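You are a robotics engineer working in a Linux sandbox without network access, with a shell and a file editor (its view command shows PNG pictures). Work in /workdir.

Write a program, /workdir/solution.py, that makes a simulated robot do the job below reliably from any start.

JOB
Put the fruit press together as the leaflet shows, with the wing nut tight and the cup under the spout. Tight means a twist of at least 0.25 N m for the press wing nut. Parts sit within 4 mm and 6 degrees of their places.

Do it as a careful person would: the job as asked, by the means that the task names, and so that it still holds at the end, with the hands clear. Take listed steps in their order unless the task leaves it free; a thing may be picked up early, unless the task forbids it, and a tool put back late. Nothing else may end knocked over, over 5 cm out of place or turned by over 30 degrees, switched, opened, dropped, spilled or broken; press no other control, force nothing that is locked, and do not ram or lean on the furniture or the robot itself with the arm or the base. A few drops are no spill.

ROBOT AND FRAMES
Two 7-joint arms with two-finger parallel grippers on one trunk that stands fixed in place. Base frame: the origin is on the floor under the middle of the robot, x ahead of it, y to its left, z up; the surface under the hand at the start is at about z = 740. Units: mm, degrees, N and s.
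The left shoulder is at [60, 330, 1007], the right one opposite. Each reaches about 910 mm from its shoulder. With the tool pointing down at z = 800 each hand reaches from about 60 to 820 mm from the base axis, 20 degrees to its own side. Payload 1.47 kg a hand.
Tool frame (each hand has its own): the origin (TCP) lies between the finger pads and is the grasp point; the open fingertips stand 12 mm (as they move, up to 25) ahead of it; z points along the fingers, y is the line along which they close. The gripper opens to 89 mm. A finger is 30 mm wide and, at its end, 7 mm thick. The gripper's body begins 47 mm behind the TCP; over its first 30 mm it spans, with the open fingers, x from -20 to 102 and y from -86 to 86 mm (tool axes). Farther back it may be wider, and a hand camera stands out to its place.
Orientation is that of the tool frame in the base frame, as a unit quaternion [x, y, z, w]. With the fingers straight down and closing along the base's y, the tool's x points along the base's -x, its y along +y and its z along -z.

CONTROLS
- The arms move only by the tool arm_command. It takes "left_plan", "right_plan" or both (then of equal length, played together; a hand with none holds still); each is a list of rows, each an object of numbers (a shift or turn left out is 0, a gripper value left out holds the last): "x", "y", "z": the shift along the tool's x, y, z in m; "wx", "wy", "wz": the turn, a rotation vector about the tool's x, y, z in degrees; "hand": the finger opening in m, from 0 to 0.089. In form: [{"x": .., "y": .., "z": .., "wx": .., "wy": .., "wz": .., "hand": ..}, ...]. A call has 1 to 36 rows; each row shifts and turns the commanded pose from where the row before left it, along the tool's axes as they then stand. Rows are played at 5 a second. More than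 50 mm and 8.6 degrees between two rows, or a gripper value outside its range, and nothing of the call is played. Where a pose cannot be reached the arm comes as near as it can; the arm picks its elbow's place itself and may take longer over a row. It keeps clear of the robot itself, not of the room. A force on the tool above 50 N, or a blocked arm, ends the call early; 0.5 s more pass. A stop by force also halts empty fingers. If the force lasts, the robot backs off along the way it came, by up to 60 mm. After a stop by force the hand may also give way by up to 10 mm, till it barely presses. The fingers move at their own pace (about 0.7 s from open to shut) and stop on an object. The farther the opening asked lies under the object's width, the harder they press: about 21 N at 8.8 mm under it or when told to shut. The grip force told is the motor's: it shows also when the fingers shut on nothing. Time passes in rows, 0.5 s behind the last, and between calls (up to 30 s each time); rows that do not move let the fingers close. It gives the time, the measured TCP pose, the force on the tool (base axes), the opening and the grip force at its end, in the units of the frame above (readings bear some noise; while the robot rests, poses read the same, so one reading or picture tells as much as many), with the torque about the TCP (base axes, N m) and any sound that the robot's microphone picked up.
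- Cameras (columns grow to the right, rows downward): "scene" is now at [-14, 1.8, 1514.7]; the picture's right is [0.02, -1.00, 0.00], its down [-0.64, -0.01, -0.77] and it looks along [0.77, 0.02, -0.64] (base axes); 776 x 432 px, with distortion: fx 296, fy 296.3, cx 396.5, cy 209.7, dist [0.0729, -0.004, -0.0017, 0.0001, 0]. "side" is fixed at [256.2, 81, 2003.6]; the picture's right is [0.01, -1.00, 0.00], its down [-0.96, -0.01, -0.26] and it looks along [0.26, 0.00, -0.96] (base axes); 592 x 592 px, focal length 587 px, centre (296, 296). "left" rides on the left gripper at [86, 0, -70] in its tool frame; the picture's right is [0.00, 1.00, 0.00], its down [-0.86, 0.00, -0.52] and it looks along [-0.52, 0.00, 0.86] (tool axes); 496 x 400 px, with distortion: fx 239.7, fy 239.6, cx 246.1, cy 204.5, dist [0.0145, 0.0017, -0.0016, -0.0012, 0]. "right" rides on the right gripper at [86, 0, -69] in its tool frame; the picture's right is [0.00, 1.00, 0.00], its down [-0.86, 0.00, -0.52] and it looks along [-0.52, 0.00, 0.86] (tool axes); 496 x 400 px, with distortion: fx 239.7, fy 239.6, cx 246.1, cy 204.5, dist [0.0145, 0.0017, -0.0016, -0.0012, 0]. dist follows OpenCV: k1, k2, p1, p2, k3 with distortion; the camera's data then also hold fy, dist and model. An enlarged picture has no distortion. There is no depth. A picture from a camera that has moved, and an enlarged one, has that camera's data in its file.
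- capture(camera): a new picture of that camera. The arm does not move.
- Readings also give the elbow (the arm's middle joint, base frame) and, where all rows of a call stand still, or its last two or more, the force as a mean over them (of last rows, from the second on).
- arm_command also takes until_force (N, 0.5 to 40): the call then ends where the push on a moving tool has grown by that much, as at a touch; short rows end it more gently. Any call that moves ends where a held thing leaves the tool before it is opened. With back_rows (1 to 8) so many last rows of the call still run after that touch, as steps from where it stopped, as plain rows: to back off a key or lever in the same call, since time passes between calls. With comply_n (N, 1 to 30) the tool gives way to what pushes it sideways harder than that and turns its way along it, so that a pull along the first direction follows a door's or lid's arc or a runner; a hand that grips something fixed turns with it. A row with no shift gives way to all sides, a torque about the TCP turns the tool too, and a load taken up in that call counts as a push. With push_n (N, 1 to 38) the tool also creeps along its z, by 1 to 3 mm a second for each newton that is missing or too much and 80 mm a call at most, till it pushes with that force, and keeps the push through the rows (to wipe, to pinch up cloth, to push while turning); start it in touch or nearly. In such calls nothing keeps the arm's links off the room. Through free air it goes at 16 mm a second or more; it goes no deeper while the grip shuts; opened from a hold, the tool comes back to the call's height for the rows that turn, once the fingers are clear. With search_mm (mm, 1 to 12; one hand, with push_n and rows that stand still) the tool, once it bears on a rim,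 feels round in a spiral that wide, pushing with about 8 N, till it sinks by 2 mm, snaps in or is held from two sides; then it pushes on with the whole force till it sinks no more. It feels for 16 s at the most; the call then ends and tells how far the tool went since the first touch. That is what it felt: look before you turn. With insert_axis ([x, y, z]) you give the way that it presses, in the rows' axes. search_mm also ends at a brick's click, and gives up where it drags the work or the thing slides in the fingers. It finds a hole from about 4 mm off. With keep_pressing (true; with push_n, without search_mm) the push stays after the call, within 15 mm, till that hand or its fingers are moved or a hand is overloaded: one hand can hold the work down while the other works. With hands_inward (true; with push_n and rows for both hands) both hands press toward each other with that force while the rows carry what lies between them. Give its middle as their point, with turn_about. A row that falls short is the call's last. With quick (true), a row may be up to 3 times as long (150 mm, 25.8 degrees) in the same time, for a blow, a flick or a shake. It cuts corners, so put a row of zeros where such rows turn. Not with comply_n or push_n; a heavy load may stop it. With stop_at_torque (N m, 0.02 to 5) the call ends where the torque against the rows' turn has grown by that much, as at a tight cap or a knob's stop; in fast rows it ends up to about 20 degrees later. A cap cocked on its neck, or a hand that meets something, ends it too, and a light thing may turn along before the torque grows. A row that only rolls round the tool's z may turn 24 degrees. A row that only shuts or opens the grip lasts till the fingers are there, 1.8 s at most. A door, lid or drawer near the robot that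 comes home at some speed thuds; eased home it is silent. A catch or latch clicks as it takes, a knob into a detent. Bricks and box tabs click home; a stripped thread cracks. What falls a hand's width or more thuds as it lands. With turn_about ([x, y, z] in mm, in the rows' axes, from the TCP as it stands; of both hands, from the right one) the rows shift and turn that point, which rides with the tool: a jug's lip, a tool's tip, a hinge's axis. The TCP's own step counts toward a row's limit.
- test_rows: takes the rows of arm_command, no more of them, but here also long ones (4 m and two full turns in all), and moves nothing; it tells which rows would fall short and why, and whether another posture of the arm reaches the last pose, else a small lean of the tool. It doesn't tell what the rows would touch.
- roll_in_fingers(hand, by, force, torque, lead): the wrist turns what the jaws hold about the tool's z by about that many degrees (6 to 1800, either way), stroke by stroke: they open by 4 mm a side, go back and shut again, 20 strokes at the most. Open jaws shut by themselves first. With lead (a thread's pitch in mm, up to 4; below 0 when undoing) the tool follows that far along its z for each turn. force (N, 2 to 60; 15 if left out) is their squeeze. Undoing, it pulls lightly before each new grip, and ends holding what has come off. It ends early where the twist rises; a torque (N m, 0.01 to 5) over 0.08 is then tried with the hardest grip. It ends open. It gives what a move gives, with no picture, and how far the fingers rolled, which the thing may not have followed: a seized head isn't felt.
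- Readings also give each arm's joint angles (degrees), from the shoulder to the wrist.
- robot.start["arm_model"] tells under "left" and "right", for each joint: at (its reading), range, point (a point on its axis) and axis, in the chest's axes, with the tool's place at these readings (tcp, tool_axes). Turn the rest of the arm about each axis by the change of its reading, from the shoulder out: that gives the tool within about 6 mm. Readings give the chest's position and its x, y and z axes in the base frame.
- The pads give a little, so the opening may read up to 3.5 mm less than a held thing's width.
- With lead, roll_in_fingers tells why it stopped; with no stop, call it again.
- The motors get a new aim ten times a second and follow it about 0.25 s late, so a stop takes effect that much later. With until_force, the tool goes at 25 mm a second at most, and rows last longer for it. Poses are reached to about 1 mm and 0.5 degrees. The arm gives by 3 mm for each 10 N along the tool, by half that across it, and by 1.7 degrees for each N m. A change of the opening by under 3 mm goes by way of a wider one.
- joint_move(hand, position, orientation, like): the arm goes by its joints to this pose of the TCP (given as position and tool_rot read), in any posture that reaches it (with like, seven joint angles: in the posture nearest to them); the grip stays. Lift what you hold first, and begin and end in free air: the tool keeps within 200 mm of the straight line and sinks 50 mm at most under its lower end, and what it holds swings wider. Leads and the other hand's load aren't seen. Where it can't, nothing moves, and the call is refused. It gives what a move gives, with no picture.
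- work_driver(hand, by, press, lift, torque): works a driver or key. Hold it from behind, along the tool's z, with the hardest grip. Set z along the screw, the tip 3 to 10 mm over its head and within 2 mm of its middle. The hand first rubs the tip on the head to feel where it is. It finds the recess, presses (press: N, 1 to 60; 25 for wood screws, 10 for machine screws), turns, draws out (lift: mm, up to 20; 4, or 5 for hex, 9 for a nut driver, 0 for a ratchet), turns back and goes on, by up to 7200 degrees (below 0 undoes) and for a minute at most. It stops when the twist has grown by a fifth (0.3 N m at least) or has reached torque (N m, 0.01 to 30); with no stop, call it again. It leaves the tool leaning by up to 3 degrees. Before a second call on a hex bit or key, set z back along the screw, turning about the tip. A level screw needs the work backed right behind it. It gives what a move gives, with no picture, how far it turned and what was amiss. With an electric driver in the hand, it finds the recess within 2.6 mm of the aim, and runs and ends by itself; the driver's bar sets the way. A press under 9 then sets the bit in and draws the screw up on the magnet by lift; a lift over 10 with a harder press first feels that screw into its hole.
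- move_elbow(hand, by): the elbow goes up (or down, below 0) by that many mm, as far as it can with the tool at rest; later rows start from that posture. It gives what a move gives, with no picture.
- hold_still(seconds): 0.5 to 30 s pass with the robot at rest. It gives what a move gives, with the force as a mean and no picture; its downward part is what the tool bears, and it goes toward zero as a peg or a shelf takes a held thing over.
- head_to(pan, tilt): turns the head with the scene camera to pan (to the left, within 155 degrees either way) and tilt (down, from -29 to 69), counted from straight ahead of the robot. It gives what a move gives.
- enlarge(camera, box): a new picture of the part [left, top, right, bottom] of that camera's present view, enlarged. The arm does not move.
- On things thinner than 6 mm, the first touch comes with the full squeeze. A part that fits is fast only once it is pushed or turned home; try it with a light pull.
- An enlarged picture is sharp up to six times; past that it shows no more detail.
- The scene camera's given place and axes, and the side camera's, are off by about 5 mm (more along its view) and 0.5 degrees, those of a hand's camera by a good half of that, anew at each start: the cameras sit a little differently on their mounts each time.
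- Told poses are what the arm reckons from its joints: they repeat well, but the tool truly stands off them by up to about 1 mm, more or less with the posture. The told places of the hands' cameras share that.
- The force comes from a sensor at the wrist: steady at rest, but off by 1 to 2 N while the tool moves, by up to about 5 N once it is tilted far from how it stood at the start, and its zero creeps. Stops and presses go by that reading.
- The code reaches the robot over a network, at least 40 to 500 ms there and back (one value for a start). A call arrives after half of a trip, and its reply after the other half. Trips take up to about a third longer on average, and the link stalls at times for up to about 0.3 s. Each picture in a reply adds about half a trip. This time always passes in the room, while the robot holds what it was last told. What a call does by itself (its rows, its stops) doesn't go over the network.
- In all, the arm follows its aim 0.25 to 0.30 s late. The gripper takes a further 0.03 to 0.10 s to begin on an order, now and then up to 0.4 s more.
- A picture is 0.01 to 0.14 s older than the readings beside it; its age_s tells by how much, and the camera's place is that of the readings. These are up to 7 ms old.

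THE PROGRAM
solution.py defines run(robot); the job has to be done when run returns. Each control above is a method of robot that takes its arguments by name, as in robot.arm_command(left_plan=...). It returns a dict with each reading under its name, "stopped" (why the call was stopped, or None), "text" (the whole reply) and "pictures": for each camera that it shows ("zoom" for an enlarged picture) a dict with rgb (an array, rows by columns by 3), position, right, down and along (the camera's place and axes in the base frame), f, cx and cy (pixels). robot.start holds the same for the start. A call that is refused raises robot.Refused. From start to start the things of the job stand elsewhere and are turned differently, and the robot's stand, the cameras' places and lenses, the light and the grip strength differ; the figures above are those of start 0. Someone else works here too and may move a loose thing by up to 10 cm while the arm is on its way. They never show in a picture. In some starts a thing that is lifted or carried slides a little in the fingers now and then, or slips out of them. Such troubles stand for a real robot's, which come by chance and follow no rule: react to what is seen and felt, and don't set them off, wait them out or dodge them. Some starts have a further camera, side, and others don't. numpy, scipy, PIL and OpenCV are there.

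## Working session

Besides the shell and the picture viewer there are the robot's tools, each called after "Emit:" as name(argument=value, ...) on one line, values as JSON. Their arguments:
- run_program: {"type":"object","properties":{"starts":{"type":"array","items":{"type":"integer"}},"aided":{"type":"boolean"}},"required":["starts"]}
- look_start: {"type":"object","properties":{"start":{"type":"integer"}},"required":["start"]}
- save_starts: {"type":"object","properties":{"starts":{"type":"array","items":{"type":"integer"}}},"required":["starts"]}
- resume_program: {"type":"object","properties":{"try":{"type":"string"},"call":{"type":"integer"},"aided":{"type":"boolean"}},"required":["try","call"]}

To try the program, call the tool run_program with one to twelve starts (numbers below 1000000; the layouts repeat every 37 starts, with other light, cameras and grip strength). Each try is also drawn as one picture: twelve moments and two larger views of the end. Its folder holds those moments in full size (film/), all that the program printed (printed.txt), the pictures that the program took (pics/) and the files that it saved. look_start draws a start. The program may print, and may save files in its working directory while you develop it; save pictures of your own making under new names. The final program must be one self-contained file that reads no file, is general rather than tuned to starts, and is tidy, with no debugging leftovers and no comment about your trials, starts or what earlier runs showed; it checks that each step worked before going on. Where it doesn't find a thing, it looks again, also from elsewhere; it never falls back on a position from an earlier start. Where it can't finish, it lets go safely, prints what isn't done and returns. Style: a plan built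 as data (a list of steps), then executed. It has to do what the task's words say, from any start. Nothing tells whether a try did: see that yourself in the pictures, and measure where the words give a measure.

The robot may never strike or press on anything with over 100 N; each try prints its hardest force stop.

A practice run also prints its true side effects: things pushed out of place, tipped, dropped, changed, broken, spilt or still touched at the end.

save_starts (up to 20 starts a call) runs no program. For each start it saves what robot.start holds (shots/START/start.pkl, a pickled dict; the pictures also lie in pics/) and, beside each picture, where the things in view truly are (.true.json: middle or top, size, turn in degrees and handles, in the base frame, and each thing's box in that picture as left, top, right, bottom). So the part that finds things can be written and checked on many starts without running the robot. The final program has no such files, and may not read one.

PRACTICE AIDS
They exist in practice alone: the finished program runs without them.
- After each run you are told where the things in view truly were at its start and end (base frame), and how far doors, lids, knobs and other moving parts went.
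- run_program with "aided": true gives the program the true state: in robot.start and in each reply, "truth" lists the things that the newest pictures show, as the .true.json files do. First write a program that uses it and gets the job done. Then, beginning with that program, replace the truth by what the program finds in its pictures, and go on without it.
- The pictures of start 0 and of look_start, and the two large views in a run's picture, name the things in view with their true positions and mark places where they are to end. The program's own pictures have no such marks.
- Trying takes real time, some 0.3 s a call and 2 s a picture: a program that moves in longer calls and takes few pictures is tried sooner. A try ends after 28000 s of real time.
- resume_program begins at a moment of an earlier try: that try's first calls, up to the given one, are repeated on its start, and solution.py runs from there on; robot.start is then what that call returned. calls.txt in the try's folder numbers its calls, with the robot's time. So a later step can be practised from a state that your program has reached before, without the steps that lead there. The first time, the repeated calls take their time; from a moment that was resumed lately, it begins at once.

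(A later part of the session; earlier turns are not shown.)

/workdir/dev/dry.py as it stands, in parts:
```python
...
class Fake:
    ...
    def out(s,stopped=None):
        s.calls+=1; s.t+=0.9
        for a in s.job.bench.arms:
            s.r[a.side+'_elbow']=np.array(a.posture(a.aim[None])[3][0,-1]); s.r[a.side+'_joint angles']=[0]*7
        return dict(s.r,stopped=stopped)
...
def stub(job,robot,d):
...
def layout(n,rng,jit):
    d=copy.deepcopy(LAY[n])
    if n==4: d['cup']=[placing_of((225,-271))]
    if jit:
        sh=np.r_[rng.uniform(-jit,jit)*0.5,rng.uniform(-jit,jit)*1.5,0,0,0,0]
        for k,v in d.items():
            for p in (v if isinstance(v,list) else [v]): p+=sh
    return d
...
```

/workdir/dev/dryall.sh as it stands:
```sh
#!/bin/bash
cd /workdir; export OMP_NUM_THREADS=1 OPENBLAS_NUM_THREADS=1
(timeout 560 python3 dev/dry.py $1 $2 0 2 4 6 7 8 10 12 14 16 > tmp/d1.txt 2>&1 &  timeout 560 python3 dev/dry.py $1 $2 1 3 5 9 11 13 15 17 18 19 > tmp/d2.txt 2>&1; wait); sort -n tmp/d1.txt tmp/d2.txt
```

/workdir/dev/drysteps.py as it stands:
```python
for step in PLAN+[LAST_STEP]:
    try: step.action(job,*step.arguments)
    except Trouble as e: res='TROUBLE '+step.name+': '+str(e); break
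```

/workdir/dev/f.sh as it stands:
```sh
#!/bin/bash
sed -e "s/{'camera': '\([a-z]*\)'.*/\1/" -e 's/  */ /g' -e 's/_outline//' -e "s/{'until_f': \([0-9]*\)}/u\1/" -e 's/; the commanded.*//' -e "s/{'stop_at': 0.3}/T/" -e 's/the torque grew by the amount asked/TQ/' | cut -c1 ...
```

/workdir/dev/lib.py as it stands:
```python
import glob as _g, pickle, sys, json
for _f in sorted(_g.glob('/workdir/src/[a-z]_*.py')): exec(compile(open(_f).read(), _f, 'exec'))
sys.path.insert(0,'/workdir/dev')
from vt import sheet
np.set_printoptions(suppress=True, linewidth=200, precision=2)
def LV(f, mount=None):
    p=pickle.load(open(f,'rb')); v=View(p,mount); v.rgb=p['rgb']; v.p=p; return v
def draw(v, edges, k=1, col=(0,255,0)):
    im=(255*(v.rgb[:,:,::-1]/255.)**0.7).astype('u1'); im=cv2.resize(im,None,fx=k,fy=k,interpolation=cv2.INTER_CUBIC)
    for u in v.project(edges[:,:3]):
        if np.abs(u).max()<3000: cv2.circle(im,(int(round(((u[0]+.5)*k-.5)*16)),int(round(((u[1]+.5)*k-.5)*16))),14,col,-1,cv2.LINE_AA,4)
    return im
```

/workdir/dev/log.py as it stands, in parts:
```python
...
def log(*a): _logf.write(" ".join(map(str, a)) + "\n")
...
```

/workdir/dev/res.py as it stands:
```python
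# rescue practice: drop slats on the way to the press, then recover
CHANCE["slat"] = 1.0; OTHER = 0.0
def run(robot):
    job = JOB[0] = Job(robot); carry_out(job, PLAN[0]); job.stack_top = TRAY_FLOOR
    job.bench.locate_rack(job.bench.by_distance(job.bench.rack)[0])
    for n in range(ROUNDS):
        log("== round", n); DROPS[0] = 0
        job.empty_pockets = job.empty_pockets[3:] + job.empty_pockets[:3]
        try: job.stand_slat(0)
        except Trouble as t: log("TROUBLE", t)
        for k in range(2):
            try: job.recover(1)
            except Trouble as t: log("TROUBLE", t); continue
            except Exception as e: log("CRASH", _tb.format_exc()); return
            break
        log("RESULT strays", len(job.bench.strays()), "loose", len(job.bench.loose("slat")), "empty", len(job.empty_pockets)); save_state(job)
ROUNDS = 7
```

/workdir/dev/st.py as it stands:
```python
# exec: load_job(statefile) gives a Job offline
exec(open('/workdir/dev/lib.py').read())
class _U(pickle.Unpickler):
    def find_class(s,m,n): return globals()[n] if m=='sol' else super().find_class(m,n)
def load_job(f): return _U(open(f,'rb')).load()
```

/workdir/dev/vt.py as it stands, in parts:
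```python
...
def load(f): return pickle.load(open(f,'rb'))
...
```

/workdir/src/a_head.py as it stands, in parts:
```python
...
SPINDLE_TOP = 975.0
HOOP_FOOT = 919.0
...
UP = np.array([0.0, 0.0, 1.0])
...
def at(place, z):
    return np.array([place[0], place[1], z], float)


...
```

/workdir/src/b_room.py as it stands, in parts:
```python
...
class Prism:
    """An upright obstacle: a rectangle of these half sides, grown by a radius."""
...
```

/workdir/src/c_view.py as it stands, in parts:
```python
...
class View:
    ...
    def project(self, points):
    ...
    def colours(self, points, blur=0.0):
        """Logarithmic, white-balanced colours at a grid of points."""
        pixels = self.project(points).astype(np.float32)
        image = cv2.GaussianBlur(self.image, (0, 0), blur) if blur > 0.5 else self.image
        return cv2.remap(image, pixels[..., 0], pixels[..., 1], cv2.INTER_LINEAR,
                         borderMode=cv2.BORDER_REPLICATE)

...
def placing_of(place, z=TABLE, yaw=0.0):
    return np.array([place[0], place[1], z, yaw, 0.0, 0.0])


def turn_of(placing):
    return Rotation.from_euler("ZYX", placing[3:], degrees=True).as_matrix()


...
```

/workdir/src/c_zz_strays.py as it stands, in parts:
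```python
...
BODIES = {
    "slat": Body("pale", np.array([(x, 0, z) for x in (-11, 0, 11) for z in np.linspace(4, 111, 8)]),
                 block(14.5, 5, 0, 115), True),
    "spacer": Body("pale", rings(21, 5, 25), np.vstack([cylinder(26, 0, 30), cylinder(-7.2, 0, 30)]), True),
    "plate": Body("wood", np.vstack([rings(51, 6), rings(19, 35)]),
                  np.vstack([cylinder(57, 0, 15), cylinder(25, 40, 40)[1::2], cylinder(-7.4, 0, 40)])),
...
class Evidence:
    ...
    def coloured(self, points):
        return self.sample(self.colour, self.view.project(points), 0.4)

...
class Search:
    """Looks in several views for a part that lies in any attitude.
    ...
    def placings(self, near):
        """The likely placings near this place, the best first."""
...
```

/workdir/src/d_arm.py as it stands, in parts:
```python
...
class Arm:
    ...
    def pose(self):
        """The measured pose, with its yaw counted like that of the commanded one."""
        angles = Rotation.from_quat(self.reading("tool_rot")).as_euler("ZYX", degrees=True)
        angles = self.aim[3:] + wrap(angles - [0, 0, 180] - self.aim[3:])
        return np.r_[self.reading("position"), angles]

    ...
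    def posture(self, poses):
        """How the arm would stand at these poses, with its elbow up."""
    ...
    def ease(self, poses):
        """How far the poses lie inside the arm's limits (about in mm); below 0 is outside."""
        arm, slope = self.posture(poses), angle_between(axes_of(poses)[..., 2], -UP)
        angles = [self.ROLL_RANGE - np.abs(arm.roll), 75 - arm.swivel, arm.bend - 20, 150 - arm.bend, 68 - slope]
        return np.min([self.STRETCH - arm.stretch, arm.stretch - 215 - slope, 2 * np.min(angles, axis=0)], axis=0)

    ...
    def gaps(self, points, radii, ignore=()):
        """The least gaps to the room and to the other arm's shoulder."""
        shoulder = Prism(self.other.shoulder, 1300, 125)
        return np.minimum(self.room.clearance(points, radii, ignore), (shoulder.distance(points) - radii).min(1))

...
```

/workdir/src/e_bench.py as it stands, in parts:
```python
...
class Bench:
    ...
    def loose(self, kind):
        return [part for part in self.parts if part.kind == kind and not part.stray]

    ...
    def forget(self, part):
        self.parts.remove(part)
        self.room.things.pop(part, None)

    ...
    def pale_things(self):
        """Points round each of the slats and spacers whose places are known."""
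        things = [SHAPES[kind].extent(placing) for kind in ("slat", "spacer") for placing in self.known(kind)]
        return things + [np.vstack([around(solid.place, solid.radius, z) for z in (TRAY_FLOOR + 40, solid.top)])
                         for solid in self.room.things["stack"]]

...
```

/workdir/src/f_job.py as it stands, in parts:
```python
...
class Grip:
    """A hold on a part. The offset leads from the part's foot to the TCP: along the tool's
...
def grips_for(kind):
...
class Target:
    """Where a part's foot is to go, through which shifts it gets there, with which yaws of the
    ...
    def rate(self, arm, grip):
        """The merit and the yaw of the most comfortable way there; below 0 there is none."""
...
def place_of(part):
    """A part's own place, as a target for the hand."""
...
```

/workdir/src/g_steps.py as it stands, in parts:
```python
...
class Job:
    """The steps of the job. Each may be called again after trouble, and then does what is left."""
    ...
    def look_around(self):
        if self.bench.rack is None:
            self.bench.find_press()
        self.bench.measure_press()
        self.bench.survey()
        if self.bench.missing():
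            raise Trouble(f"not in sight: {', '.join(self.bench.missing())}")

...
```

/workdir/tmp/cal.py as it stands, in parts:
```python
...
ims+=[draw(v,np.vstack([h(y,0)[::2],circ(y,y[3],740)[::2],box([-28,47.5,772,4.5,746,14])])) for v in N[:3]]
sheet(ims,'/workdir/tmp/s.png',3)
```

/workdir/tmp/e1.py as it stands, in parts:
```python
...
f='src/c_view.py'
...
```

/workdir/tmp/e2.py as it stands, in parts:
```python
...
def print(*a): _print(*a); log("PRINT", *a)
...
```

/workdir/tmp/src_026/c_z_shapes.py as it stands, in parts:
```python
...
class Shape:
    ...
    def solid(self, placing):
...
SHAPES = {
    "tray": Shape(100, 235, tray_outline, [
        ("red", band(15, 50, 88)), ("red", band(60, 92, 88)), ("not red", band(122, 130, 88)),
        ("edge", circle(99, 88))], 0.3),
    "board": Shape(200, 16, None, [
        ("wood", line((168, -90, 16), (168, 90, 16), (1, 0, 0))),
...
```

```bash
cd /workdir && sed -i 's/a.posture(a.aim\[None\])\[3\]\[0,-1\]/a.posture(a.aim[None]).balls[0,-1]/; s/s.r\[a.side+._joint angles.\]=\[0\]\*7/s.r[a.side+"_joint angles"]=[0]*6+[a.sign*a.posture(a.aim[None]).roll[0]]/' dev/dry.py && sed -n 60,100p dev/dry.py && time dev/dryall.sh 0 0 2>&1 | cut -c1-220
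```

```text
    if n==4: d['cup']=[placing_of((225,-271))]
    if jit:
        sh=np.r_[rng.uniform(-jit,jit)*0.5,rng.uniform(-jit,jit)*1.5,0,0,0,0]
        for k,v in d.items():
            for p in (v if isinstance(v,list) else [v]): p+=sh
    return d
if __name__=='__main__':
    rng=np.random.default_rng(int(sys.argv[1]))
    for n in map(int,sys.argv[3:]):
        d=layout(n,rng,float(sys.argv[2])); robot=Fake(n); job=robot.job=Job(robot); stub(job,robot,d); t=time.time(); res='ok'
        exec(open('/workdir/dev/drysteps.py').read())
        print(n,d['press'][:2].round(),res,'sim%d calls%d pics%d cpu%d'%(robot.t,robot.calls,robot.pics,time.time()-t),' '.join(job.note),flush=True)
0 [618. 170.] ok sim778 calls343 pics51 cpu35 plR+40 spR+40 spL+40 spR-25 L L L L L L L L L L L L hoR+0 > hoL+0 waL-12 nuL-12 cuL+20
1 [460. -90.] ok sim715 calls314 pics49 cpu44 plR+40 spR+40 spR+40 spL+0 L L L L L L L L L L L L hoR+0 waR+0 nuR+0 cuR+32
2 [399. 286.] TROUBLE put the washer on the spindle: no hand can bring the washer to the press sim487 calls215 pics41 cpu46 plR+40 spR+40 spR+40 spL+0 L L L L L L L L L L L L hoL+0
3 [450. 115.] ok sim771 calls324 pics49 cpu45 plR+40 spR+40 spR+40 spL+0 L L L L L L L L L L L L hoR+0 waL-12 nuR-12 cuL+20
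4 [ 393. -329.] ok sim735 calls325 pics49 cpu42 plR+40 spR+40 spR+40 spR-12 R R R R R R R R R R R R-12 hoR+0 waR+32 nuR+0 cuL+20
5 [504. 185.] ok sim763 calls325 pics49 cpu41 plR+40 spR+40 spR+40 spR-12 L L L L L L L L L L L L hoR+0 waL+20 nuL+20 cuR+20
6 [410. 260.] ok sim723 calls305 pics49 cpu42 plR+40 spR+40 spR+40 spL+0 L L L L L L L L L L L L hoL+0 waL+20 nuL+0 cuL+20
7 [ 666. -120.] ok sim795 calls349 pics51 cpu33 plR+40 spR+40 spR+40 spR-12 R-12 R-12 R R-12 R20 R-25 R40 L32 L-25 L20 L20 L hoR+0 waR-12 nuL+0 > nuR-12 cuR+0
8 [407. 201.] ok sim732 calls313 pics49 cpu40 plR+40 spR+40 spR+40 spR+0 L L L L L L L L L L L L hoR+0 waL-12 nuL+32 cuL+20
9 [673.  -1.] ok sim830 calls357 pics50 cpu31 plR+40 spR+40 spR+40 spR+20 R32 L L L-12 L-25 L32 L > R-38 L-38 L-12 L L L-12 hoR+0 waL+20 nuL-25 cuR+20
10 [541. 210.] ok sim765 calls337 pics51 cpu32 plR+40 spR+40 spL+40 spL-25 L L L L L L L L L L L-12 L20 hoR-25 > hoL+0 waL-12 nuL+20 cuL+20
11 [404. 162.] ok sim744 calls311 pics49 cpu43 plR+40 spR+40 spR+40 spL+0 L L L L L L L L L L L20 L hoR+0 waR+0 nuL+20 cuL+20
12 [460. 310.] ok sim739 calls307 pics49 cpu38 plR+40 spR+40 spR+40 spL+0 L L L L L L L L L L L L hoL+0 waL+20 nuL+20 cuL+20
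13 [442. 312.] ok sim713 calls320 pics49 cpu37 plR+40 spR+40 spL+40 spL-38 L L L L L L L L L L L L hoL+0 waL-12 nuL+20 cuL+20
14 [413.  74.] ok sim793 calls336 pics49 cpu38 plR+40 spL+40 spL+40 spR+0 L L L L L L L L L L L L hoR+0 waL+20 nuR+0 cuR+32
15 [498.  25.] ok sim779 calls323 pics49 cpu40 plR+40 spR+40 spR+40 spR+0 L L L L L L L L L L L L hoR+0 waR-12 nuR+0 cuR+20
16 [493. 207.] ok sim746 calls318 pics49 cpu38 plR+40 spR+40 spL+40 spL+0 L L L L L L L L L L L L hoR+0 waL+0 nuL+20 cuL+20
17 [516. 329.] ok sim712 calls305 pics49 cpu38 plL+40 spL+40 spL+40 spL+20 L L L L L L L L L L L L hoL+0 waL+0 nuL-12 cuL+20
18 [672.  34.] ok sim794 calls338 pics49 cpu32 plR+40 spR+40 spR+40 spR+20 R-25 R40 L L-12 L-12 L-25 L32 L-12 L-12 L L L hoR+0 waR+20 nuL-12 cuR+0
19 [517. 183.] ok sim744 calls317 pics49 cpu36 plR+40 spR+40 spL+40 spL+0 L L L L L L L L L L L L hoR+0 waL+20 nuL+20 cuL+20
real	6m32.705s
user	12m48.428s
sys	0m0.369s
```

```bash
cd /workdir && cat > tmp/t1.py <<'EOF'
exec(open('/workdir/dev/dry.py').read().split("if __name__")[0])
n=2; d=layout(n,None,0); robot=Fake(n); job=robot.job=Job(robot); stub(job,robot,d); job.look_around(); b=job.bench
print(d['washer'], b.press)
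for s in b.loose('slat')+b.loose('spacer')+b.loose('plate')+b.loose('hoop'): b.forget(s)
job.stack_top=946; b.room.things['stack']=[Prism(b.press,946,26)]; b.room.things["basket"] = [SHAPES["hoop"].solid(placing_of(b.press, HOOP_FOOT))]
T=Target(at(b.press, 946), [(SPINDLE_TOP + 14 - 946) * UP], ignore=("tray", "stack")); w=b.loose('washer')[0]
for a in b.arms:
    for g in grips_for('washer'):
        m,y=T.rate(a,g); m2,y2=place_of(w).rate(a,g)
        P=a.posture(np.array([g.pose(T.foot,y),g.pose(w.placing,y2)]))
        print(a.side,g.lean,'%.0f %.0f'%(m,m2),P.stretch.round(),P.swivel.round(),P.bend.round())
EOF
python3 tmp/t1.py
```

```text
[array([222.7, 290.2, 740. ,   0. ,   0. ,   0. ])] [399.  286.5 740.  -90.    0.    0. ]
left 0 35 -124 [340.  92.] [0. 0.] [65. 29.]
left -12 35 -84 [292. 144.] [1. 1.] [53. 40.]
left -25 35 -38 [277. 203.] [27.  1.] [53. 50.]
left -38 35 -14 [290. 242.] [43. 18.] [65. 58.]
left 20 35 -58 [419. 178.] [1. 1.] [86. 46.]
left 32 35 -12 [465. 236.] [1. 1.] [98. 56.]
left 40 35 -6 [494. 250.] [ 1. 18.] [106.  60.]
right 0 -32 -4 [662. 565.] [0. 0.] [91. 51.]
right -12 19 -9 [611. 615.] [0. 3.] [66. 73.]
right -25 35 -4 [555. 646.] [ 1. 16.] [41. 93.]
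right -38 35 -7 [544. 651.] [41. 30.] [42. 95.]
right 20 35 -2 [591. 644.] [13.  8.] [57. 91.]
right 32 35 -12 [596. 655.] [33. 23.] [63. 95.]
right 40 35 -1 [583. 491.] [43. 75.] [61. 31.]
```

```bash
cd /workdir && sed -i 's/arm.stretch - 215 - slope/arm.stretch - 215/; s/Prism(self.other.shoulder, 1300, 125)/Prism(self.other.shoulder, 1300, 120)/' src/d_arm.py && python3 tmp/t1.py | awk '$3>0 && $4>0' ; cat dev/e.py dev/inj.py dev/res.py > tmp/e2.py && dev/mk.sh tmp/e2.py
```

```text
right 20 35 8 [591. 527.] [13. 29.] [57. 37.]
```

Emit:
run_program(starts=[80,89], aided=true)

```text
start 80: the program ran to its end; ended at 1500 s after 553 calls; force stops 0; side effects: none; picture: runs/030_start80/film.png
truly, at the start (base frame, mm): fruit press base middle [410.0, 222.0, 857.0], turned -90.0 degrees; press slat middle [330.0, 605.0, 803.0], turned -85.0 degrees; press slat middle [336.0, 545.0, 803.0], turned -85.0 degrees; press slat middle [342.0, 485.0, 803.0], turned -85.0 degrees; press slat middle [347.0, 426.0, 803.0], turned -85.0 degrees; press slat middle [396.0, 611.0, 803.0], turned -85.0 degrees; press slat middle [402.0, 551.0, 803.0], turned -85.0 degrees; press slat middle [407.0, 492.0, 803.0], turned -85.0 degrees; press slat middle [413.0, 432.0, 803.0], turned -85.0 degrees; press slat middle [462.0, 617.0, 803.0], turned -85.0 degrees; press slat middle [467.0, 557.0, 803.0], turned -85.0 degrees; press slat middle [473.0, 498.0, 803.0], turned -85.0 degrees; press slat middle [479.0, 438.0, 803.0], turned -85.0 degrees; pressing plate middle [297.0, -199.0, 760.0], turned -62.0 degrees; spacer block middle [571.0, 175.0, 755.0], turned -48.0 degrees; spacer block middle [377.0, -39.0, 755.0], turned -21.0 degrees
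truly, at the end (base frame, mm): fruit press base middle [410.0, 222.0, 857.0], turned -90.0 degrees; press slat middle [329.0, 615.0, 805.0], turned -85.0 degrees; press slat middle [334.0, 569.0, 805.0], turned -85.0 degrees; press slat middle [486.0, 180.0, 761.0], turned 121.0 degrees; press slat middle [243.0, 379.0, 797.0], turned 0.0 degrees; press slat middle [396.0, 611.0, 803.0], turned -85.0 degrees; press slat middle [402.0, 551.0, 803.0], turned -85.0 degrees; press slat middle [407.0, 492.0, 803.0], turned -85.0 degrees; press slat middle [562.0, 377.0, 797.0], turned 3.0 degrees; press slat middle [467.0, 557.0, 803.0], turned -85.0 degrees; press slat middle [473.0, 498.0, 803.0], turned -85.0 degrees; press slat middle [479.0, 438.0, 803.0], turned -85.0 degrees; pressing plate middle [297.0, -199.0, 760.0], turned -62.0 degrees; spacer block middle [571.0, 175.0, 755.0], turned -48.0 degrees; spacer block middle [377.0, -39.0, 755.0], turned -21.0 degrees; spacer block middle [528.0, -11.0, 755.0], turned -82.0 degrees

start 89: the program ran to its end; ended at 863 s after 345 calls; force stops 0; side effects: none; picture: runs/030_start89/film.png
truly, at the start (base frame, mm): fruit press base middle [491.0, -12.0, 857.0], turned -101.0 degrees; press slat middle [387.0, 415.0, 803.0], turned -101.0 degrees; press slat middle [376.0, 356.0, 803.0], turned -101.0 degrees; press slat middle [364.0, 297.0, 803.0], turned -101.0 degrees; press slat middle [353.0, 238.0, 803.0], turned -101.0 degrees; press slat middle [452.0, 403.0, 803.0], turned -101.0 degrees; press slat middle [440.0, 344.0, 803.0], turned -101.0 degrees; press slat middle [429.0, 285.0, 803.0], turned -101.0 degrees; press slat middle [418.0, 226.0, 803.0], turned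 -101.0 degrees; press slat middle [516.0, 391.0, 803.0], turned -101.0 degrees; press slat middle [505.0, 332.0, 803.0], turned -101.0 degrees; press slat middle [494.0, 273.0, 803.0], turned -101.0 degrees; press slat middle [483.0, 214.0, 803.0], turned -101.0 degrees; pressing plate middle [316.0, -449.0, 760.0], turned -69.0 degrees; spacer block middle [380.0, -299.0, 755.0], turned -84.0 degrees; spacer block middle [456.0, -241.0, 755.0], turned -102.0 degrees
truly, at the end (base frame, mm): fruit press base middle [490.0, -12.0, 857.0], turned -101.0 degrees; press slat middle [353.0, 239.0, 803.0], turned 79.0 degrees; press slat middle [389.0, 181.0, 754.0], turned 82.0 degrees; press slat middle [345.0, -8.0, 797.0], turned -179.0 degrees; press slat middle [446.0, 158.0, 745.0], turned -100.0 degrees; press slat middle [452.0, 403.0, 803.0], turned -101.0 degrees; press slat middle [440.0, 344.0, 803.0], turned -101.0 degrees; press slat middle [429.0, 285.0, 803.0], turned -101.0 degrees; press slat middle [411.0, 236.0, 805.0], turned -103.0 degrees; press slat middle [516.0, 391.0, 803.0], turned -101.0 degrees; press slat middle [505.0, 332.0, 803.0], turned -101.0 degrees; press slat middle [494.0, 273.0, 803.0], turned -101.0 degrees; press slat middle [483.0, 214.0, 803.0], turned -101.0 degrees; pressing plate middle [316.0, -449.0, 760.0], turned -69.0 degrees; spacer block middle [380.0, -299.0, 755.0], turned -84.0 degrees; spacer block middle [456.0, -241.0, 755.0], turned -102.0 degrees
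```

```bash
cd /workdir && cat > dev/r.sh <<'EOF'
#!/bin/bash
for d in "$@"; do echo $d; grep -E "DROP|STRAY|RESCUE|PRINT|TROUBLE|RESULT|CRASH" $d/log.txt | grep -v "held thing left" | sed -e 's/STRAY \(#[0-9]*\) \[[^]]*\] ->/S \1/' -e 's/Grip(offset=array([^)]*), //' -e 's/, spare.*)//' -e 's/np.float64(\([0-9]*\)[.0-9]*)/\1/' -e 's/| truth press slat/|/' -e 's/\([0-9]\)\.[0-9]\? /\1 /g' -e 's/share //' | /workdir/dev/f.sh 130; done
EOF
chmod +x dev/r.sh; dev/r.sh runs/030*; python3 tmp/t1.py | head -8
```

```text
runs/030_start80
DROP slat [347 425 946.]
 S #61 [345 425 745 -85 0 0.1] 0.92 tilt 0 | [-0 0 -0.1] 0
 RESCUE left lean=0, width=10, low=99, skew=0 worth 6
RESULT strays 0 loose 12 empty 12
DROP slat [362 401 941.]
 S #99 [352 416 761 -94 -0 0 ] 0.90 tilt 0 | [-0 0 -0.4] 0
 RESCUE left lean=0, width=10, low=99, skew=0 worth 6
RESULT strays 0 loose 12 empty 12
DROP slat [267 497 935.]
RESULT strays 1 loose 11 empty 12
DROP slat [342 417 940.]
 S #192 [341 472 758 95 34 0.1] 0.97 tilt 35 | [-0 -1 -0.3] 35
 S #236 [251 528 746 -8 2 91 ] 0.90 tilt 91 | [-0 0 0.5] 90
 RESCUE left lean=0, width=10, low=99, skew=0 worth 6
 RESCUE left lean=-40, width=29, low=61, skew=90 worth 9
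RESULT strays 0 loose 12 empty 12
DROP slat [ 479 260 1071.]
 S #283 [535 206 790 -57 77 91.9] 0.51 tilt 90 | [-0 -2 28.9] 90
 S #296 [435 150 761 120 0 89.4] 0.91 tilt 89 | [-1 0 1.1] 90
RESULT strays 1 loose 11 empty 12
TROUBLE the slat is not where it was
 S #308 [435 150 761 120 -0 89.1] 0.92 tilt 89 | [-1 0 1 ] 90
 S #321 [329 527 747 -49 -26 -18.5] 0.41 tilt 32 | [ -6 -11 -8.7] 31
 S #339 [330 541 746 79 29 0.1] 0.39 tilt 30 | [ 1 0 -8.7] 31
 S #352 [336 545 764 95 26 -2.9] 0.47 tilt 27 | [-3 2 11.1] 31
 S #380 [ 336 395 751 -175 -71 90.3] 0.43 tilt 90 | [-81 20 -51.7] 0
 S #388 [333 438 751 4 69 -90.4] 0.40 tilt 90 | [ -6 -72 -53.7] 31
 S #396 [328 416 781 97 89 1.9] 0.35 tilt 89 | [-83 -18 -21.2] 0
RESULT strays 2 loose 10 empty 12
DROP slat [397 396 972.]
 S #420 [435 150 761 120 -0 89.6] 0.91 tilt 90 | [-1 0 0.7] 90
 S #433 [ 521 374 762 -104 5 87.6] 0.94 tilt 88 | [-1 0 0.2] 92
 S #446 [ 521 374 763 -104 5 87.4] 0.94 tilt 87 | [-1 0 0.8] 92
 S #458 [ 521 374 762 -104 5 87.4] 0.92 tilt 87 | [-0 0 0.4] 92
 S #471 [329 553 753 -68 -9 -20.9] 0.48 tilt 23 | [11 0 1.2] 31
 S #477 [315 548 732 117 3 25.5] 0.37 tilt 26 | [ 2 -6 -20.4] 31
 S #483 [338 561 780 114 13 23.2] 0.48 tilt 27 | [20 12 26.9] 31
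 S #496 [331 537 759 118 28 11.5] 0.47 tilt 31 | [-5 -2 3.6] 31
 S #515 [ 306 414 809 -48 43 -133.5] 0.18 tilt 120 | [-87 -29 -22.1] 0
 S #523 [ 285 457 830 -68 31 -144.4] 0.11 tilt 134 | [-26 -76 -14.7] 31
 S #530 [ 331 436 775 -13 56 -109.2] 0.27 tilt 100 | [ -5 -76 -40.3] 31
 RESCUE left lean=-52, width=29, low=78, skew=90 worth 2
RESULT strays 2 loose 10 empty 12
runs/030_start89
DROP slat [ 497 111 1050.]
 S #88 [449 172 747 -77 2 91.1] 0.93 tilt 91 | [0 0 0.9] 90
 RESCUE right lean=-62, width=29, low=75, skew=90 worth -12
RESULT strays 0 loose 12 empty 12
DROP slat [ 425 155 1026.]
 S #128 [415 165 738 -44 -0 0 ] 0.92 tilt 0 | [ 0 0 -0.8] 0
 RESCUE left lean=0, width=10, low=99, skew=0 worth 4
RESULT strays 0 loose 12 empty 12
DROP slat [397 124 996.]
 S #162 [390 168 745 80 1 89.8] 0.95 tilt 90 | [1 0 1.1] 90
RESULT strays 1 loose 11 empty 12
DROP slat [ 486 -44 1072.]
 S #180 [390 168 744 80 1 90 ] 0.97 tilt 90 | [ 0 0 -0.5] 90
 S #195 [482 -45 824 -10 13 -3.3] 0.97 tilt 14 | [-0 -1 -1.4] 14
 RESCUE right lean=0, width=10, low=99, skew=0 worth 1
RESULT strays 1 loose 11 empty 12
DROP slat [ 507 49 1122.]
 S #226 [503 148 745 80 -0 -89.9] 0.88 tilt 90 | [0 0 1 ] 90
 S #238 [487 73 829 81 -12 5.6] 0.97 tilt 14 | [ 0 1 -1.6] 14
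 RESCUE left lean=0, width=10, low=99, skew=0 worth -2
TROUBLE the left hand did not arrive: stopped in row 2 (left hand): the force on the tool changed by as much as was asked
 S #256 [503 148 744 80 -0 -89.6] 0.93 tilt 90 | [0 0 0.3] 90
RESULT strays 1 loose 11 empty 12
DROP slat [ 511 94 1071.]
 S #274 [503 148 745 80 -0 -89.6] 0.71 tilt 90 | [0 0 0.7] 90
 S #286 [445 173 764 -97 1 100.2] 0.98 tilt 100 | [0 0 0.6] 80
RESULT strays 2 loose 10 empty 12
DROP slat [ 399 129 1022.]
 S #304 [502 148 745 80 -1 -89.6] 0.63 tilt 90 | [0 0 1.1] 90
 S #310 [333 189 744 -98 0 -79.9] 0.97 tilt 80 | [0 0 0.5] 80
 S #334 [393 144 738 158 0 -0 ] 0.95 tilt 0 | [ 0 0 -0.8] 0
 RESCUE left lean=-12, width=10, low=99, skew=0 worth 1
RESULT strays 2 loose 10 empty 12
[array([222.7, 290.2, 740. ,   0. ,   0. ,   0. ])] [399.  286.5 740.  -90.    0.    0. ]
left 0 35 -124 [340.  92.] [0. 0.] [65. 29.]
left -12 35 -72 [292. 144.] [1. 1.] [53. 40.]
left -25 35 -18 [256. 198.] [23.  9.] [47. 49.]
left -38 35 -4 [263. 213.] [44. 28.] [58. 55.]
left 20 35 -38 [419. 178.] [1. 1.] [86. 46.]
left 32 35 -0 [465. 216.] [ 1. 18.] [98. 53.]
left 40 35 -7 [494. 209.] [ 1. 31.] [106.  56.]
```

```bash
cd /workdir && awk '/== round 2/,/== round 3/' runs/030_start80/log.txt | dev/f.sh 110 | sed 's/ F\[.*\] w/ w/' | tail -n +8 | head -32; awk '/STRAY #236/,/== round 4/' runs/030_start80/log.txt | dev/f.sh 170
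```

```text
 #113 t236 l n5 u4 p[243.2, 576.0, 863.5] e[0. 0.1 0. ] w34.1 
 #114 t237 l n1 p[243.2, 575.9, 863.3] e[-0.1 -0.1 0.1] w9.9 
 #115 t238 l n2 p[243.1, 576.1, 889.9] e[-0.1 -0.1 0.1] w9.9 
 #116 t240 l n3 p[267.2, 497.2, 935.0] e[-22.7 0. 0.1] w17.9 
DROP slat [267. 497. 935.]
 #117 t240 l n1 p[267.4, 496.9, 959.9] e[-22.7 0. 0.1] w17.9 
TROUBLE the left hand did not arrive: a held thing left the tool
 #118 t242 l n1 p[267.5, 497.0, 959.9] e[-22.7 0. 0.1] w0.0 
 #119 t243 l n1 p[266.6, 496.5, 959.8] e[-22.7 0. 0.1] w18.7 
 #120 t244 l n2 p[266.9, 496.8, 989.8] e[-22.7 0. 0.1] w18.7 
 #121 t246 l n8 p[267.0, 497.5, 1020.1] e[-76. -0.2 -0. ] w88.9 
 #122 capture left
 #123 t250 l n16 p[267.3, 497.3, 1020.4] e[38.8 0. 0. ] w88.9 
 #124 capture left
 #125 t254 l n16 p[267.1, 497.2, 1020.6] e[153.8 -0.1 -0.2] w88.9 
 #126 move_elbow {'hand': 'left', 'by': 200.0}
 #127 capture left
 #128 t271 l n33 p[497.3, 497.7, 1020.8] e[-94. -0.3 0.2] w88.9 
 #129 capture left
 #130 t275 l n16 p[497.1, 498.0, 1020.4] e[20.9 -0.2 -0.2] w88.9 
 #131 capture left
 #132 t279 l n16 p[497.7, 497.9, 1020.1] e[136. 0.2 0.2] w88.9 
 #133 capture left
 #134 t293 l n27 p[382.2, 696.6, 1020.4] e[-66.3 0.1 -0.2] w88.9 
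 #135 capture left
 #136 t297 l n16 p[382.5, 696.1, 1020.5] e[48.7 -0.2 0.1] w88.9 
 #137 capture left
 #138 t301 l n16 p[382.7, 696.1, 1020.4] e[163.7 -0.1 -0.2] w88.9 
 #139 capture left
 #140 t315 l n27 p[152.1, 695.9, 1020.1] e[-39.3 -0.2 -0.4] w88.9 
 #141 move_elbow {'hand': 'left', 'by': 200.0}
 #142 capture left
 STRAY #236 [251.6, 528.1, 747.7, -8.8, 25.0, 90.4] -> [251.2 528.3 746.5 -8.9 2.4 91. ] share 0.90 tilt 91 | truth press slat [-0.8 0.5 0.5] 90
 #237 t601 l n17 p[404.3, 520.6, 1030.4] e[29.1 0.3 -0.1] F[-0.4, 0.4, 0.1] M[-0.07, -0.08, -0.01] w88.9 
 #238 capture left
 fit rack [404.7 521.6 740. 95. 0. 0. ] moved [ 1.8 -0.6 0. -1. ] share 0.41
 RESCUE left Grip(offset=array([ 0. , 0. , 124.18]), lean=0, width=10, low=99, skew=0.0, spare=24.0, plunge=0.0) worth 6
STATE 238
 #239 t608 l n19 p[333.1, 558.7, 880.6] e[95.2 35. -0.1] F[-0.4, 0.4, 0.3] M[-0.01, -0.04, 0.05] w33.5 
 #240 t610 l n6 u4 p[335.5, 543.5, 860.4] e[95.2 35. -0.1] F[-0.3, 0.5, 0.1] M[-0.04, -0.02, 0.03] w33.5 
 #241 t611 l n1 p[335.5, 543.3, 860.6] e[95.4 34.5 0.1] F[-0.2, 0.5, 0.2] M[-0.05, -0.06, 0.05] w9.9 
 #242 t612 l n2 p[333.2, 558.4, 881.6] e[95.4 34.5 0.1] F[-0.3, 0.4, -0.5] M[-0.04, -0.02, 0.04] w9.9 
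 #243 t617 l n16 p[340.9, 485.2, 896.5] e[94.8 -0.3 -0. ] F[-0.6, 0.5, -0.4] M[-0.1, -0.09, 0.0] w9.9 
 #244 t619 l n7 u3 p[341.6, 485.3, 869.4] e[94.8 -0.4 -0.1] F[-0.2, 0.2, 0.3] M[-0.08, -0.05, 0.0] w9.9 row 7: TOUCH 
 #245 t620 l n1 p[341.6, 485.3, 869.4] e[94.8 -0.4 -0.1] F[-0.4, 0.3, 0.3] M[-0.07, -0.07, 0.0] w19.2 
 #246 t622 l n2 p[341.2, 485.0, 897.3] e[94.8 -0.4 -0.1] F[-0.4, 0.2, 0.0] M[-0.04, -0.06, 0.0] w19.2 
 RESCUE left Grip(offset=array([-29.32, 0. , 90.85]), lean=-40, width=29, low=np.float64(61.430796490030744), skew=90, spare=11, plunge=10) worth 9
STATE 246
 #247 t627 l n15 p[247.3, 504.1, 789.9] e[81.2 49.1 -0.3] F[-0.2, 0.7, 0.1] M[-0.06, 0.04, 0.05] w40.0 [[-34, 19, -25, 134, 24, 78, 5]]
 #248 t629 l n5 u4 p[247.4, 504.2, 769.3] e[80.8 48.8 -0.2] F[-0.4, 0.5, 0.1] M[-0.04, 0.01, 0.07] w40.0 row 5: TOUCH [[-34, 22, -24, 134, 25, 76, 3]]
 #249 t630 l n2 p[247.6, 504.3, 770.5] e[80.8 49.1 -0.3] F[-0.3, 0.5, -0.1] M[-0.06, 0.04, 0.05] w40.0 [[-34, 22, -24, 134, 25, 76, 3]]
 #250 t631 l n1 p[247.6, 504.3, 770.9] e[80.8 48.8 -0.1] F[-0.3, 0.7, 0.0] M[-0.06, 0.03, 0.06] w29.1 [[-34, 22, -24, 134, 25, 76, 4]]
 #251 t632 l n2 p[246.8, 504.0, 802.0] e[80.8 48.8 -0.1] F[-0.3, 0.7, -0.4] M[-0.07, 0.03, 0.06] w29.1 [[-33, 17, -25, 134, 23, 80, 6]]
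 #252 t641 l n36 p[325.0, 436.5, 907.4] e[-84.5 -37.3 -0.1] F[-0.2, 0.8, -0.3] M[-0.09, -0.01, 0.03] w29.1 
 #253 t642 l n6 p[242.9, 401.0, 856.8] e[-90.1 -39.8 0.2] F[-0.4, 0.7, 0.0] M[-0.05, -0.01, 0.05] w29.1 
 #254 move_elbow {'hand': 'left', 'by': 200.0}
 #255 t647 l n7 u3 p[243.5, 401.6, 831.9] e[-90.2 -39.9 0.2] F[-0.6, 0.5, 0.8] M[-0.07, 0.04, 0.02] w28.9 row 7: TOUCH 
 #256 t648 l n1 p[243.6, 401.7, 831.9] e[-90.1 -39.9 0.1] F[-0.2, 0.6, 0.2] M[-0.04, 0.01, 0.03] w38.0 
 #257 t649 l n3 p[243.0, 401.0, 897.9] e[-90.1 -39.8 0.2] F[-0.4, 0.7, -0.2] M[-0.08, -0.01, 0.05] w38.0 
RESULT strays 0 loose 12 empty 12
STATE 257
== round 4
```

```bash
cd /workdir && cat > dev/pk.py <<'EOF'
# python3 dev/pk.py run cols scale n n n -> tmp/s.png
import sys,pickle,cv2,numpy as np
d=sys.argv[1]; cols=int(sys.argv[2]); sc=float(sys.argv[3]); ims=[]
for n in sys.argv[4:]:
    im=pickle.load(open('%s/p%03d.pkl'%(d,int(n)),'rb'))['rgb'][...,::-1]; im=(255*(im/255.)**0.75).astype('u1')
    im=cv2.resize(im,(int(496*sc),int(400*sc))); cv2.putText(im,n,(4,16),0,0.55,(0,255,0),2); ims.append(im)
while len(ims)%cols: ims.append(0*ims[0])
cv2.imwrite('/workdir/tmp/s.png',np.vstack([np.hstack(ims[k:k+cols]) for k in range(0,len(ims),cols)]))
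EOF
ls runs/030_start80/p*.pkl | sed 's/.*p\([0-9]*\).pkl/\1/' | awk '$1>118 && $1<330' | tr '\n' ' '
```

```text
122 124 127 129 131 133 135 137 139 142 144 146 149 152 155 159 161 164 166 168 179 181 184 187 189 192 194 196 199 201 203 205 207 209 211 214 216 218 221 224 227 230 233 236 238 260 263 273 275 277 279 281 283 285 287 289 291 294 296 298 300 302 304 306 308 311 313 315 317 319 321 323 325 327 329 
```

```bash
cd /workdir && python3 dev/pk.py runs/030_start80 4 0.75 122 124 127 189 238 260 263 321; awk '/== round 4/,/#273/' runs/030_start80/log.txt | dev/f.sh 150 | head -20;  awk '/== round 5/,/#302/' runs/030_start80/log.txt | dev/f.sh 150 | head -20
```

```text
== round 4
 #258 t654 l n21 p[405.1, 522.0, 1029.9] e[29.3 0. 0. ] F[-0.3, 0.3, 0.1] M[-0.07, -0.05, 0.0] w38.0 
 #259 move_elbow {'hand': 'left', 'by': 200.0}
 #260 capture left
 fit rack [404.7 521.8 740. 95. 0. 0. ] moved [ 1.4 -1.5 0. -1. ] share 0.38
 #261 t662 l n10 p[341.2, 486.4, 894.3] e[94.9 0.1 0.1] F[-0.2, 0.4, 0.2] M[-0.07, -0.04, -0.01] w34.1 
 #262 move_elbow {'hand': 'left', 'by': 200.0}
 #263 enlarge left
 fit slat [340.6 485.3 746. 94.7 0.2 -0. ] moved [-0.9 -0.8 0. -0.3] share 0.99
 #264 t666 l n5 u4 p[339.9, 485.6, 869.9] e[94.9 0.1 0.1] F[-0.2, 0.4, 0.2] M[-0.08, -0.04, 0.0] w34.1 
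 #265 t667 l n1 p[340.0, 485.6, 870.0] e[94.5 0.1 0.1] F[-0.2, 0.5, 0.4] M[-0.08, -0.06, 0.0] w9.9 
 #266 t668 l n2 p[340.4, 485.7, 896.7] e[94.5 0.1 0.1] F[-0.2, 0.4, -0.2] M[-0.07, -0.04, 0.0] w9.9 
 #267 t676 l n30 p[479.1, 259.9, 1070.7] e[-90.6 0.2 0.3] F[-0.5, 0.5, 0.1] M[-0.09, -0.08, 0.0] w17.9 ['heard: thud']
DROP slat [ 479. 260. 1071.]
 #268 t677 l n1 p[478.7, 259.7, 1095.8] e[-90.4 0.2 0.2] F[-0.4, 0.4, 0.0] M[-0.08, -0.07, -0.01] w17.9 
TROUBLE the left hand did not arrive: a held thing left the tool
 #269 t678 l n1 p[478.8, 259.6, 1096.0] e[-90.4 0.2 0.2] F[-0.3, 0.4, 0.0] M[-0.07, -0.06, 0.0] w0.0 
 #270 t679 l n1 p[478.8, 259.6, 1096.0] e[-90.4 0.2 0.2] F[-0.3, 0.3, 0.0] M[-0.06, -0.05, 0.0] w18.7 
 #271 t680 l n2 p[478.8, 259.6, 1096.0] e[-90.4 0.2 0.2] F[-0.3, 0.3, 0.0] M[-0.06, -0.04, -0.01] w18.7 
 #272 t682 l n6 p[478.7, 259.4, 1019.8] e[-124.5 -0.3 -0.2] F[-0.4, 0.6, 0.1] M[-0.11, -0.06, 0.01] w88.9 
== round 5
 #297 t758 l n10 p[403.7, 521.3, 1030.5] e[29.1 0.1 0. ] F[-0.4, 0.4, 0.1] M[-0.08, -0.07, 0.01] w88.9 
 #298 capture left
 fit rack [404.3 521.8 740. 95. 0. 0. ] moved [ 1.9 -0.9 0. -1. ] share 0.42
 #299 t764 l n10 p[336.2, 546.1, 895.7] e[94.8 0.1 0.1] F[-0.2, 0.5, 0.0] M[-0.1, -0.04, 0.0] w34.3 
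 #300 enlarge left
 fit slat [338.8 538.9 746. 94.6 -0.2 -0.1] moved [ 2.8 -7. 0. -0.4] share 0.51
 #301 t769 l n10 p[404.6, 521.1, 1029.9] e[29.3 -0.2 0.3] F[-0.2, 0.6, 0.0] M[-0.1, -0.04, 0.01] w34.3 
 #302 capture left
```

View /workdir/tmp/s.png

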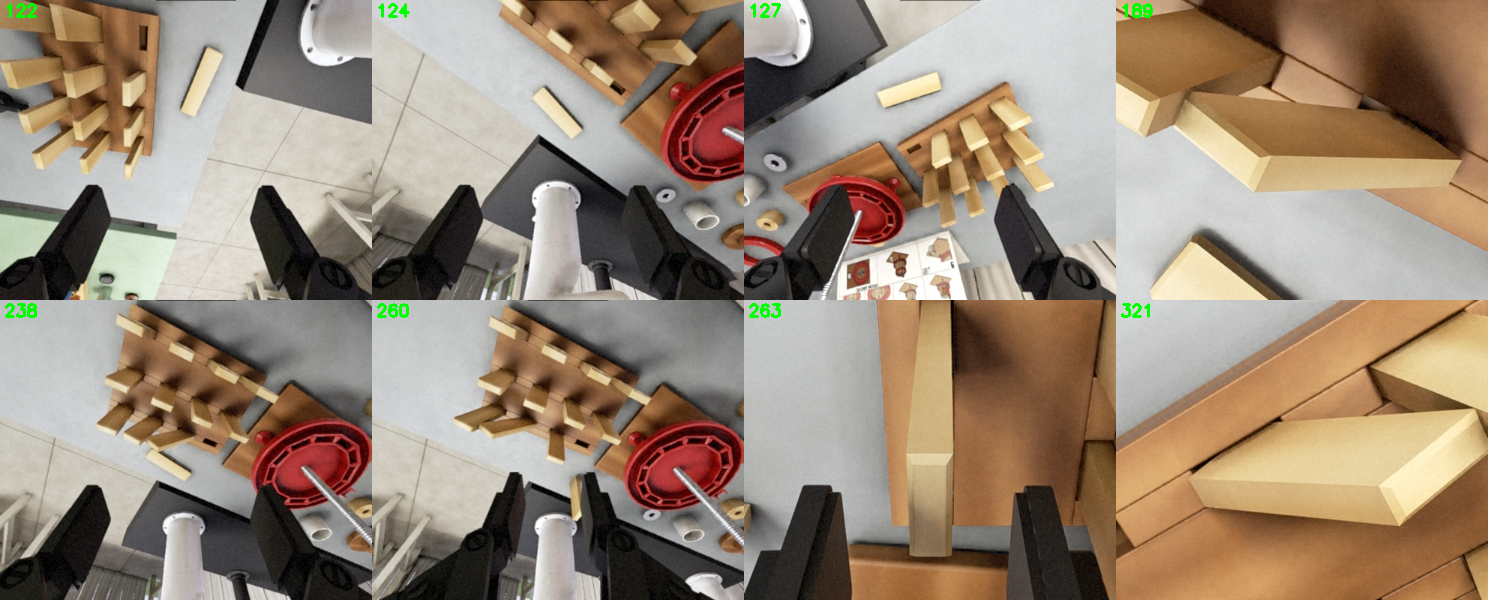

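```bash
cd /workdir && ls runs/030_start80/state* | tr '\n' ' '; cat > tmp/t2.py <<'EOF'
exec(open('/workdir/dev/st.py').read())
d='runs/030_start80'; job=load_job(d+'/state_168.pkl'); b=job.bench; arm=b.arms[0]
V=[LV(d+'/p%03d.pkl'%n,arm.mount) for n in (122,124,127)]
S=Search(V,BODIES['slat'],b.room,b.pale_things())
p=np.array([251.2,528.3,745.5,-8.9,0,90]); R=Rotation.from_matrix(turn_of(p)); g=np.r_[p[:3]+R.apply(S.middle),R.as_quat()][None]
print(S.rate(g),[S.rate(g,bl) for bl in (3.0,1.5,0.8)])
pts=p[:3]+BODIES['slat'].inside@turn_of(p).T
for e in S.evidence: print(e.coloured(pts).mean(), e.view.colours(pts[None]).mean((0,1)), e.view.rgb[tuple(e.view.project(pts[10]).round().astype(int)[::-1])])
print(S.placings(np.array([267,497,990.])))
EOF
python3 tmp/t2.py
```

```text
runs/030_start80/state_108.pkl runs/030_start80/state_164.pkl runs/030_start80/state_238.pkl runs/030_start80/state_246.pkl runs/030_start80/state_257.pkl runs/030_start80/state_296.pkl runs/030_start80/state_402.pkl runs/030_start80/state_545.pkl runs/030_start80/state_553.pkl runs/030_start80/state_63.pkl runs/030_start80/state_71.pkl runs/030_start80/state_99.pkl Traceback (most recent call last):
  File "/workdir/tmp/t2.py", line 2, in <module>
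    d='runs/030_start80'; job=load_job(d+'/state_168.pkl'); b=job.bench; arm=b.arms[0]
                              ~~~~~~~~^^^^^^^^^^^^^^^^^^^^
  File "<string>", line 5, in load_job
FileNotFoundError: [Errno 2] No such file or directory: 'runs/030_start80/state_168.pkl'
```

```bash
cd /workdir && sed -i 's/state_168/state_164/' tmp/t2.py && python3 tmp/t2.py
```

```text
[0.25] [array([0.13], dtype=float32), array([0.15], dtype=float32), array([0.14], dtype=float32)]
0.17884046 [5.48 5.4  5.2 ] [234 214 165]
0.12532584 [5.49 5.43 5.23] [235 217 169]
0.4579165 [5.58 5.49 5.21] [254 232 170]
[]
```

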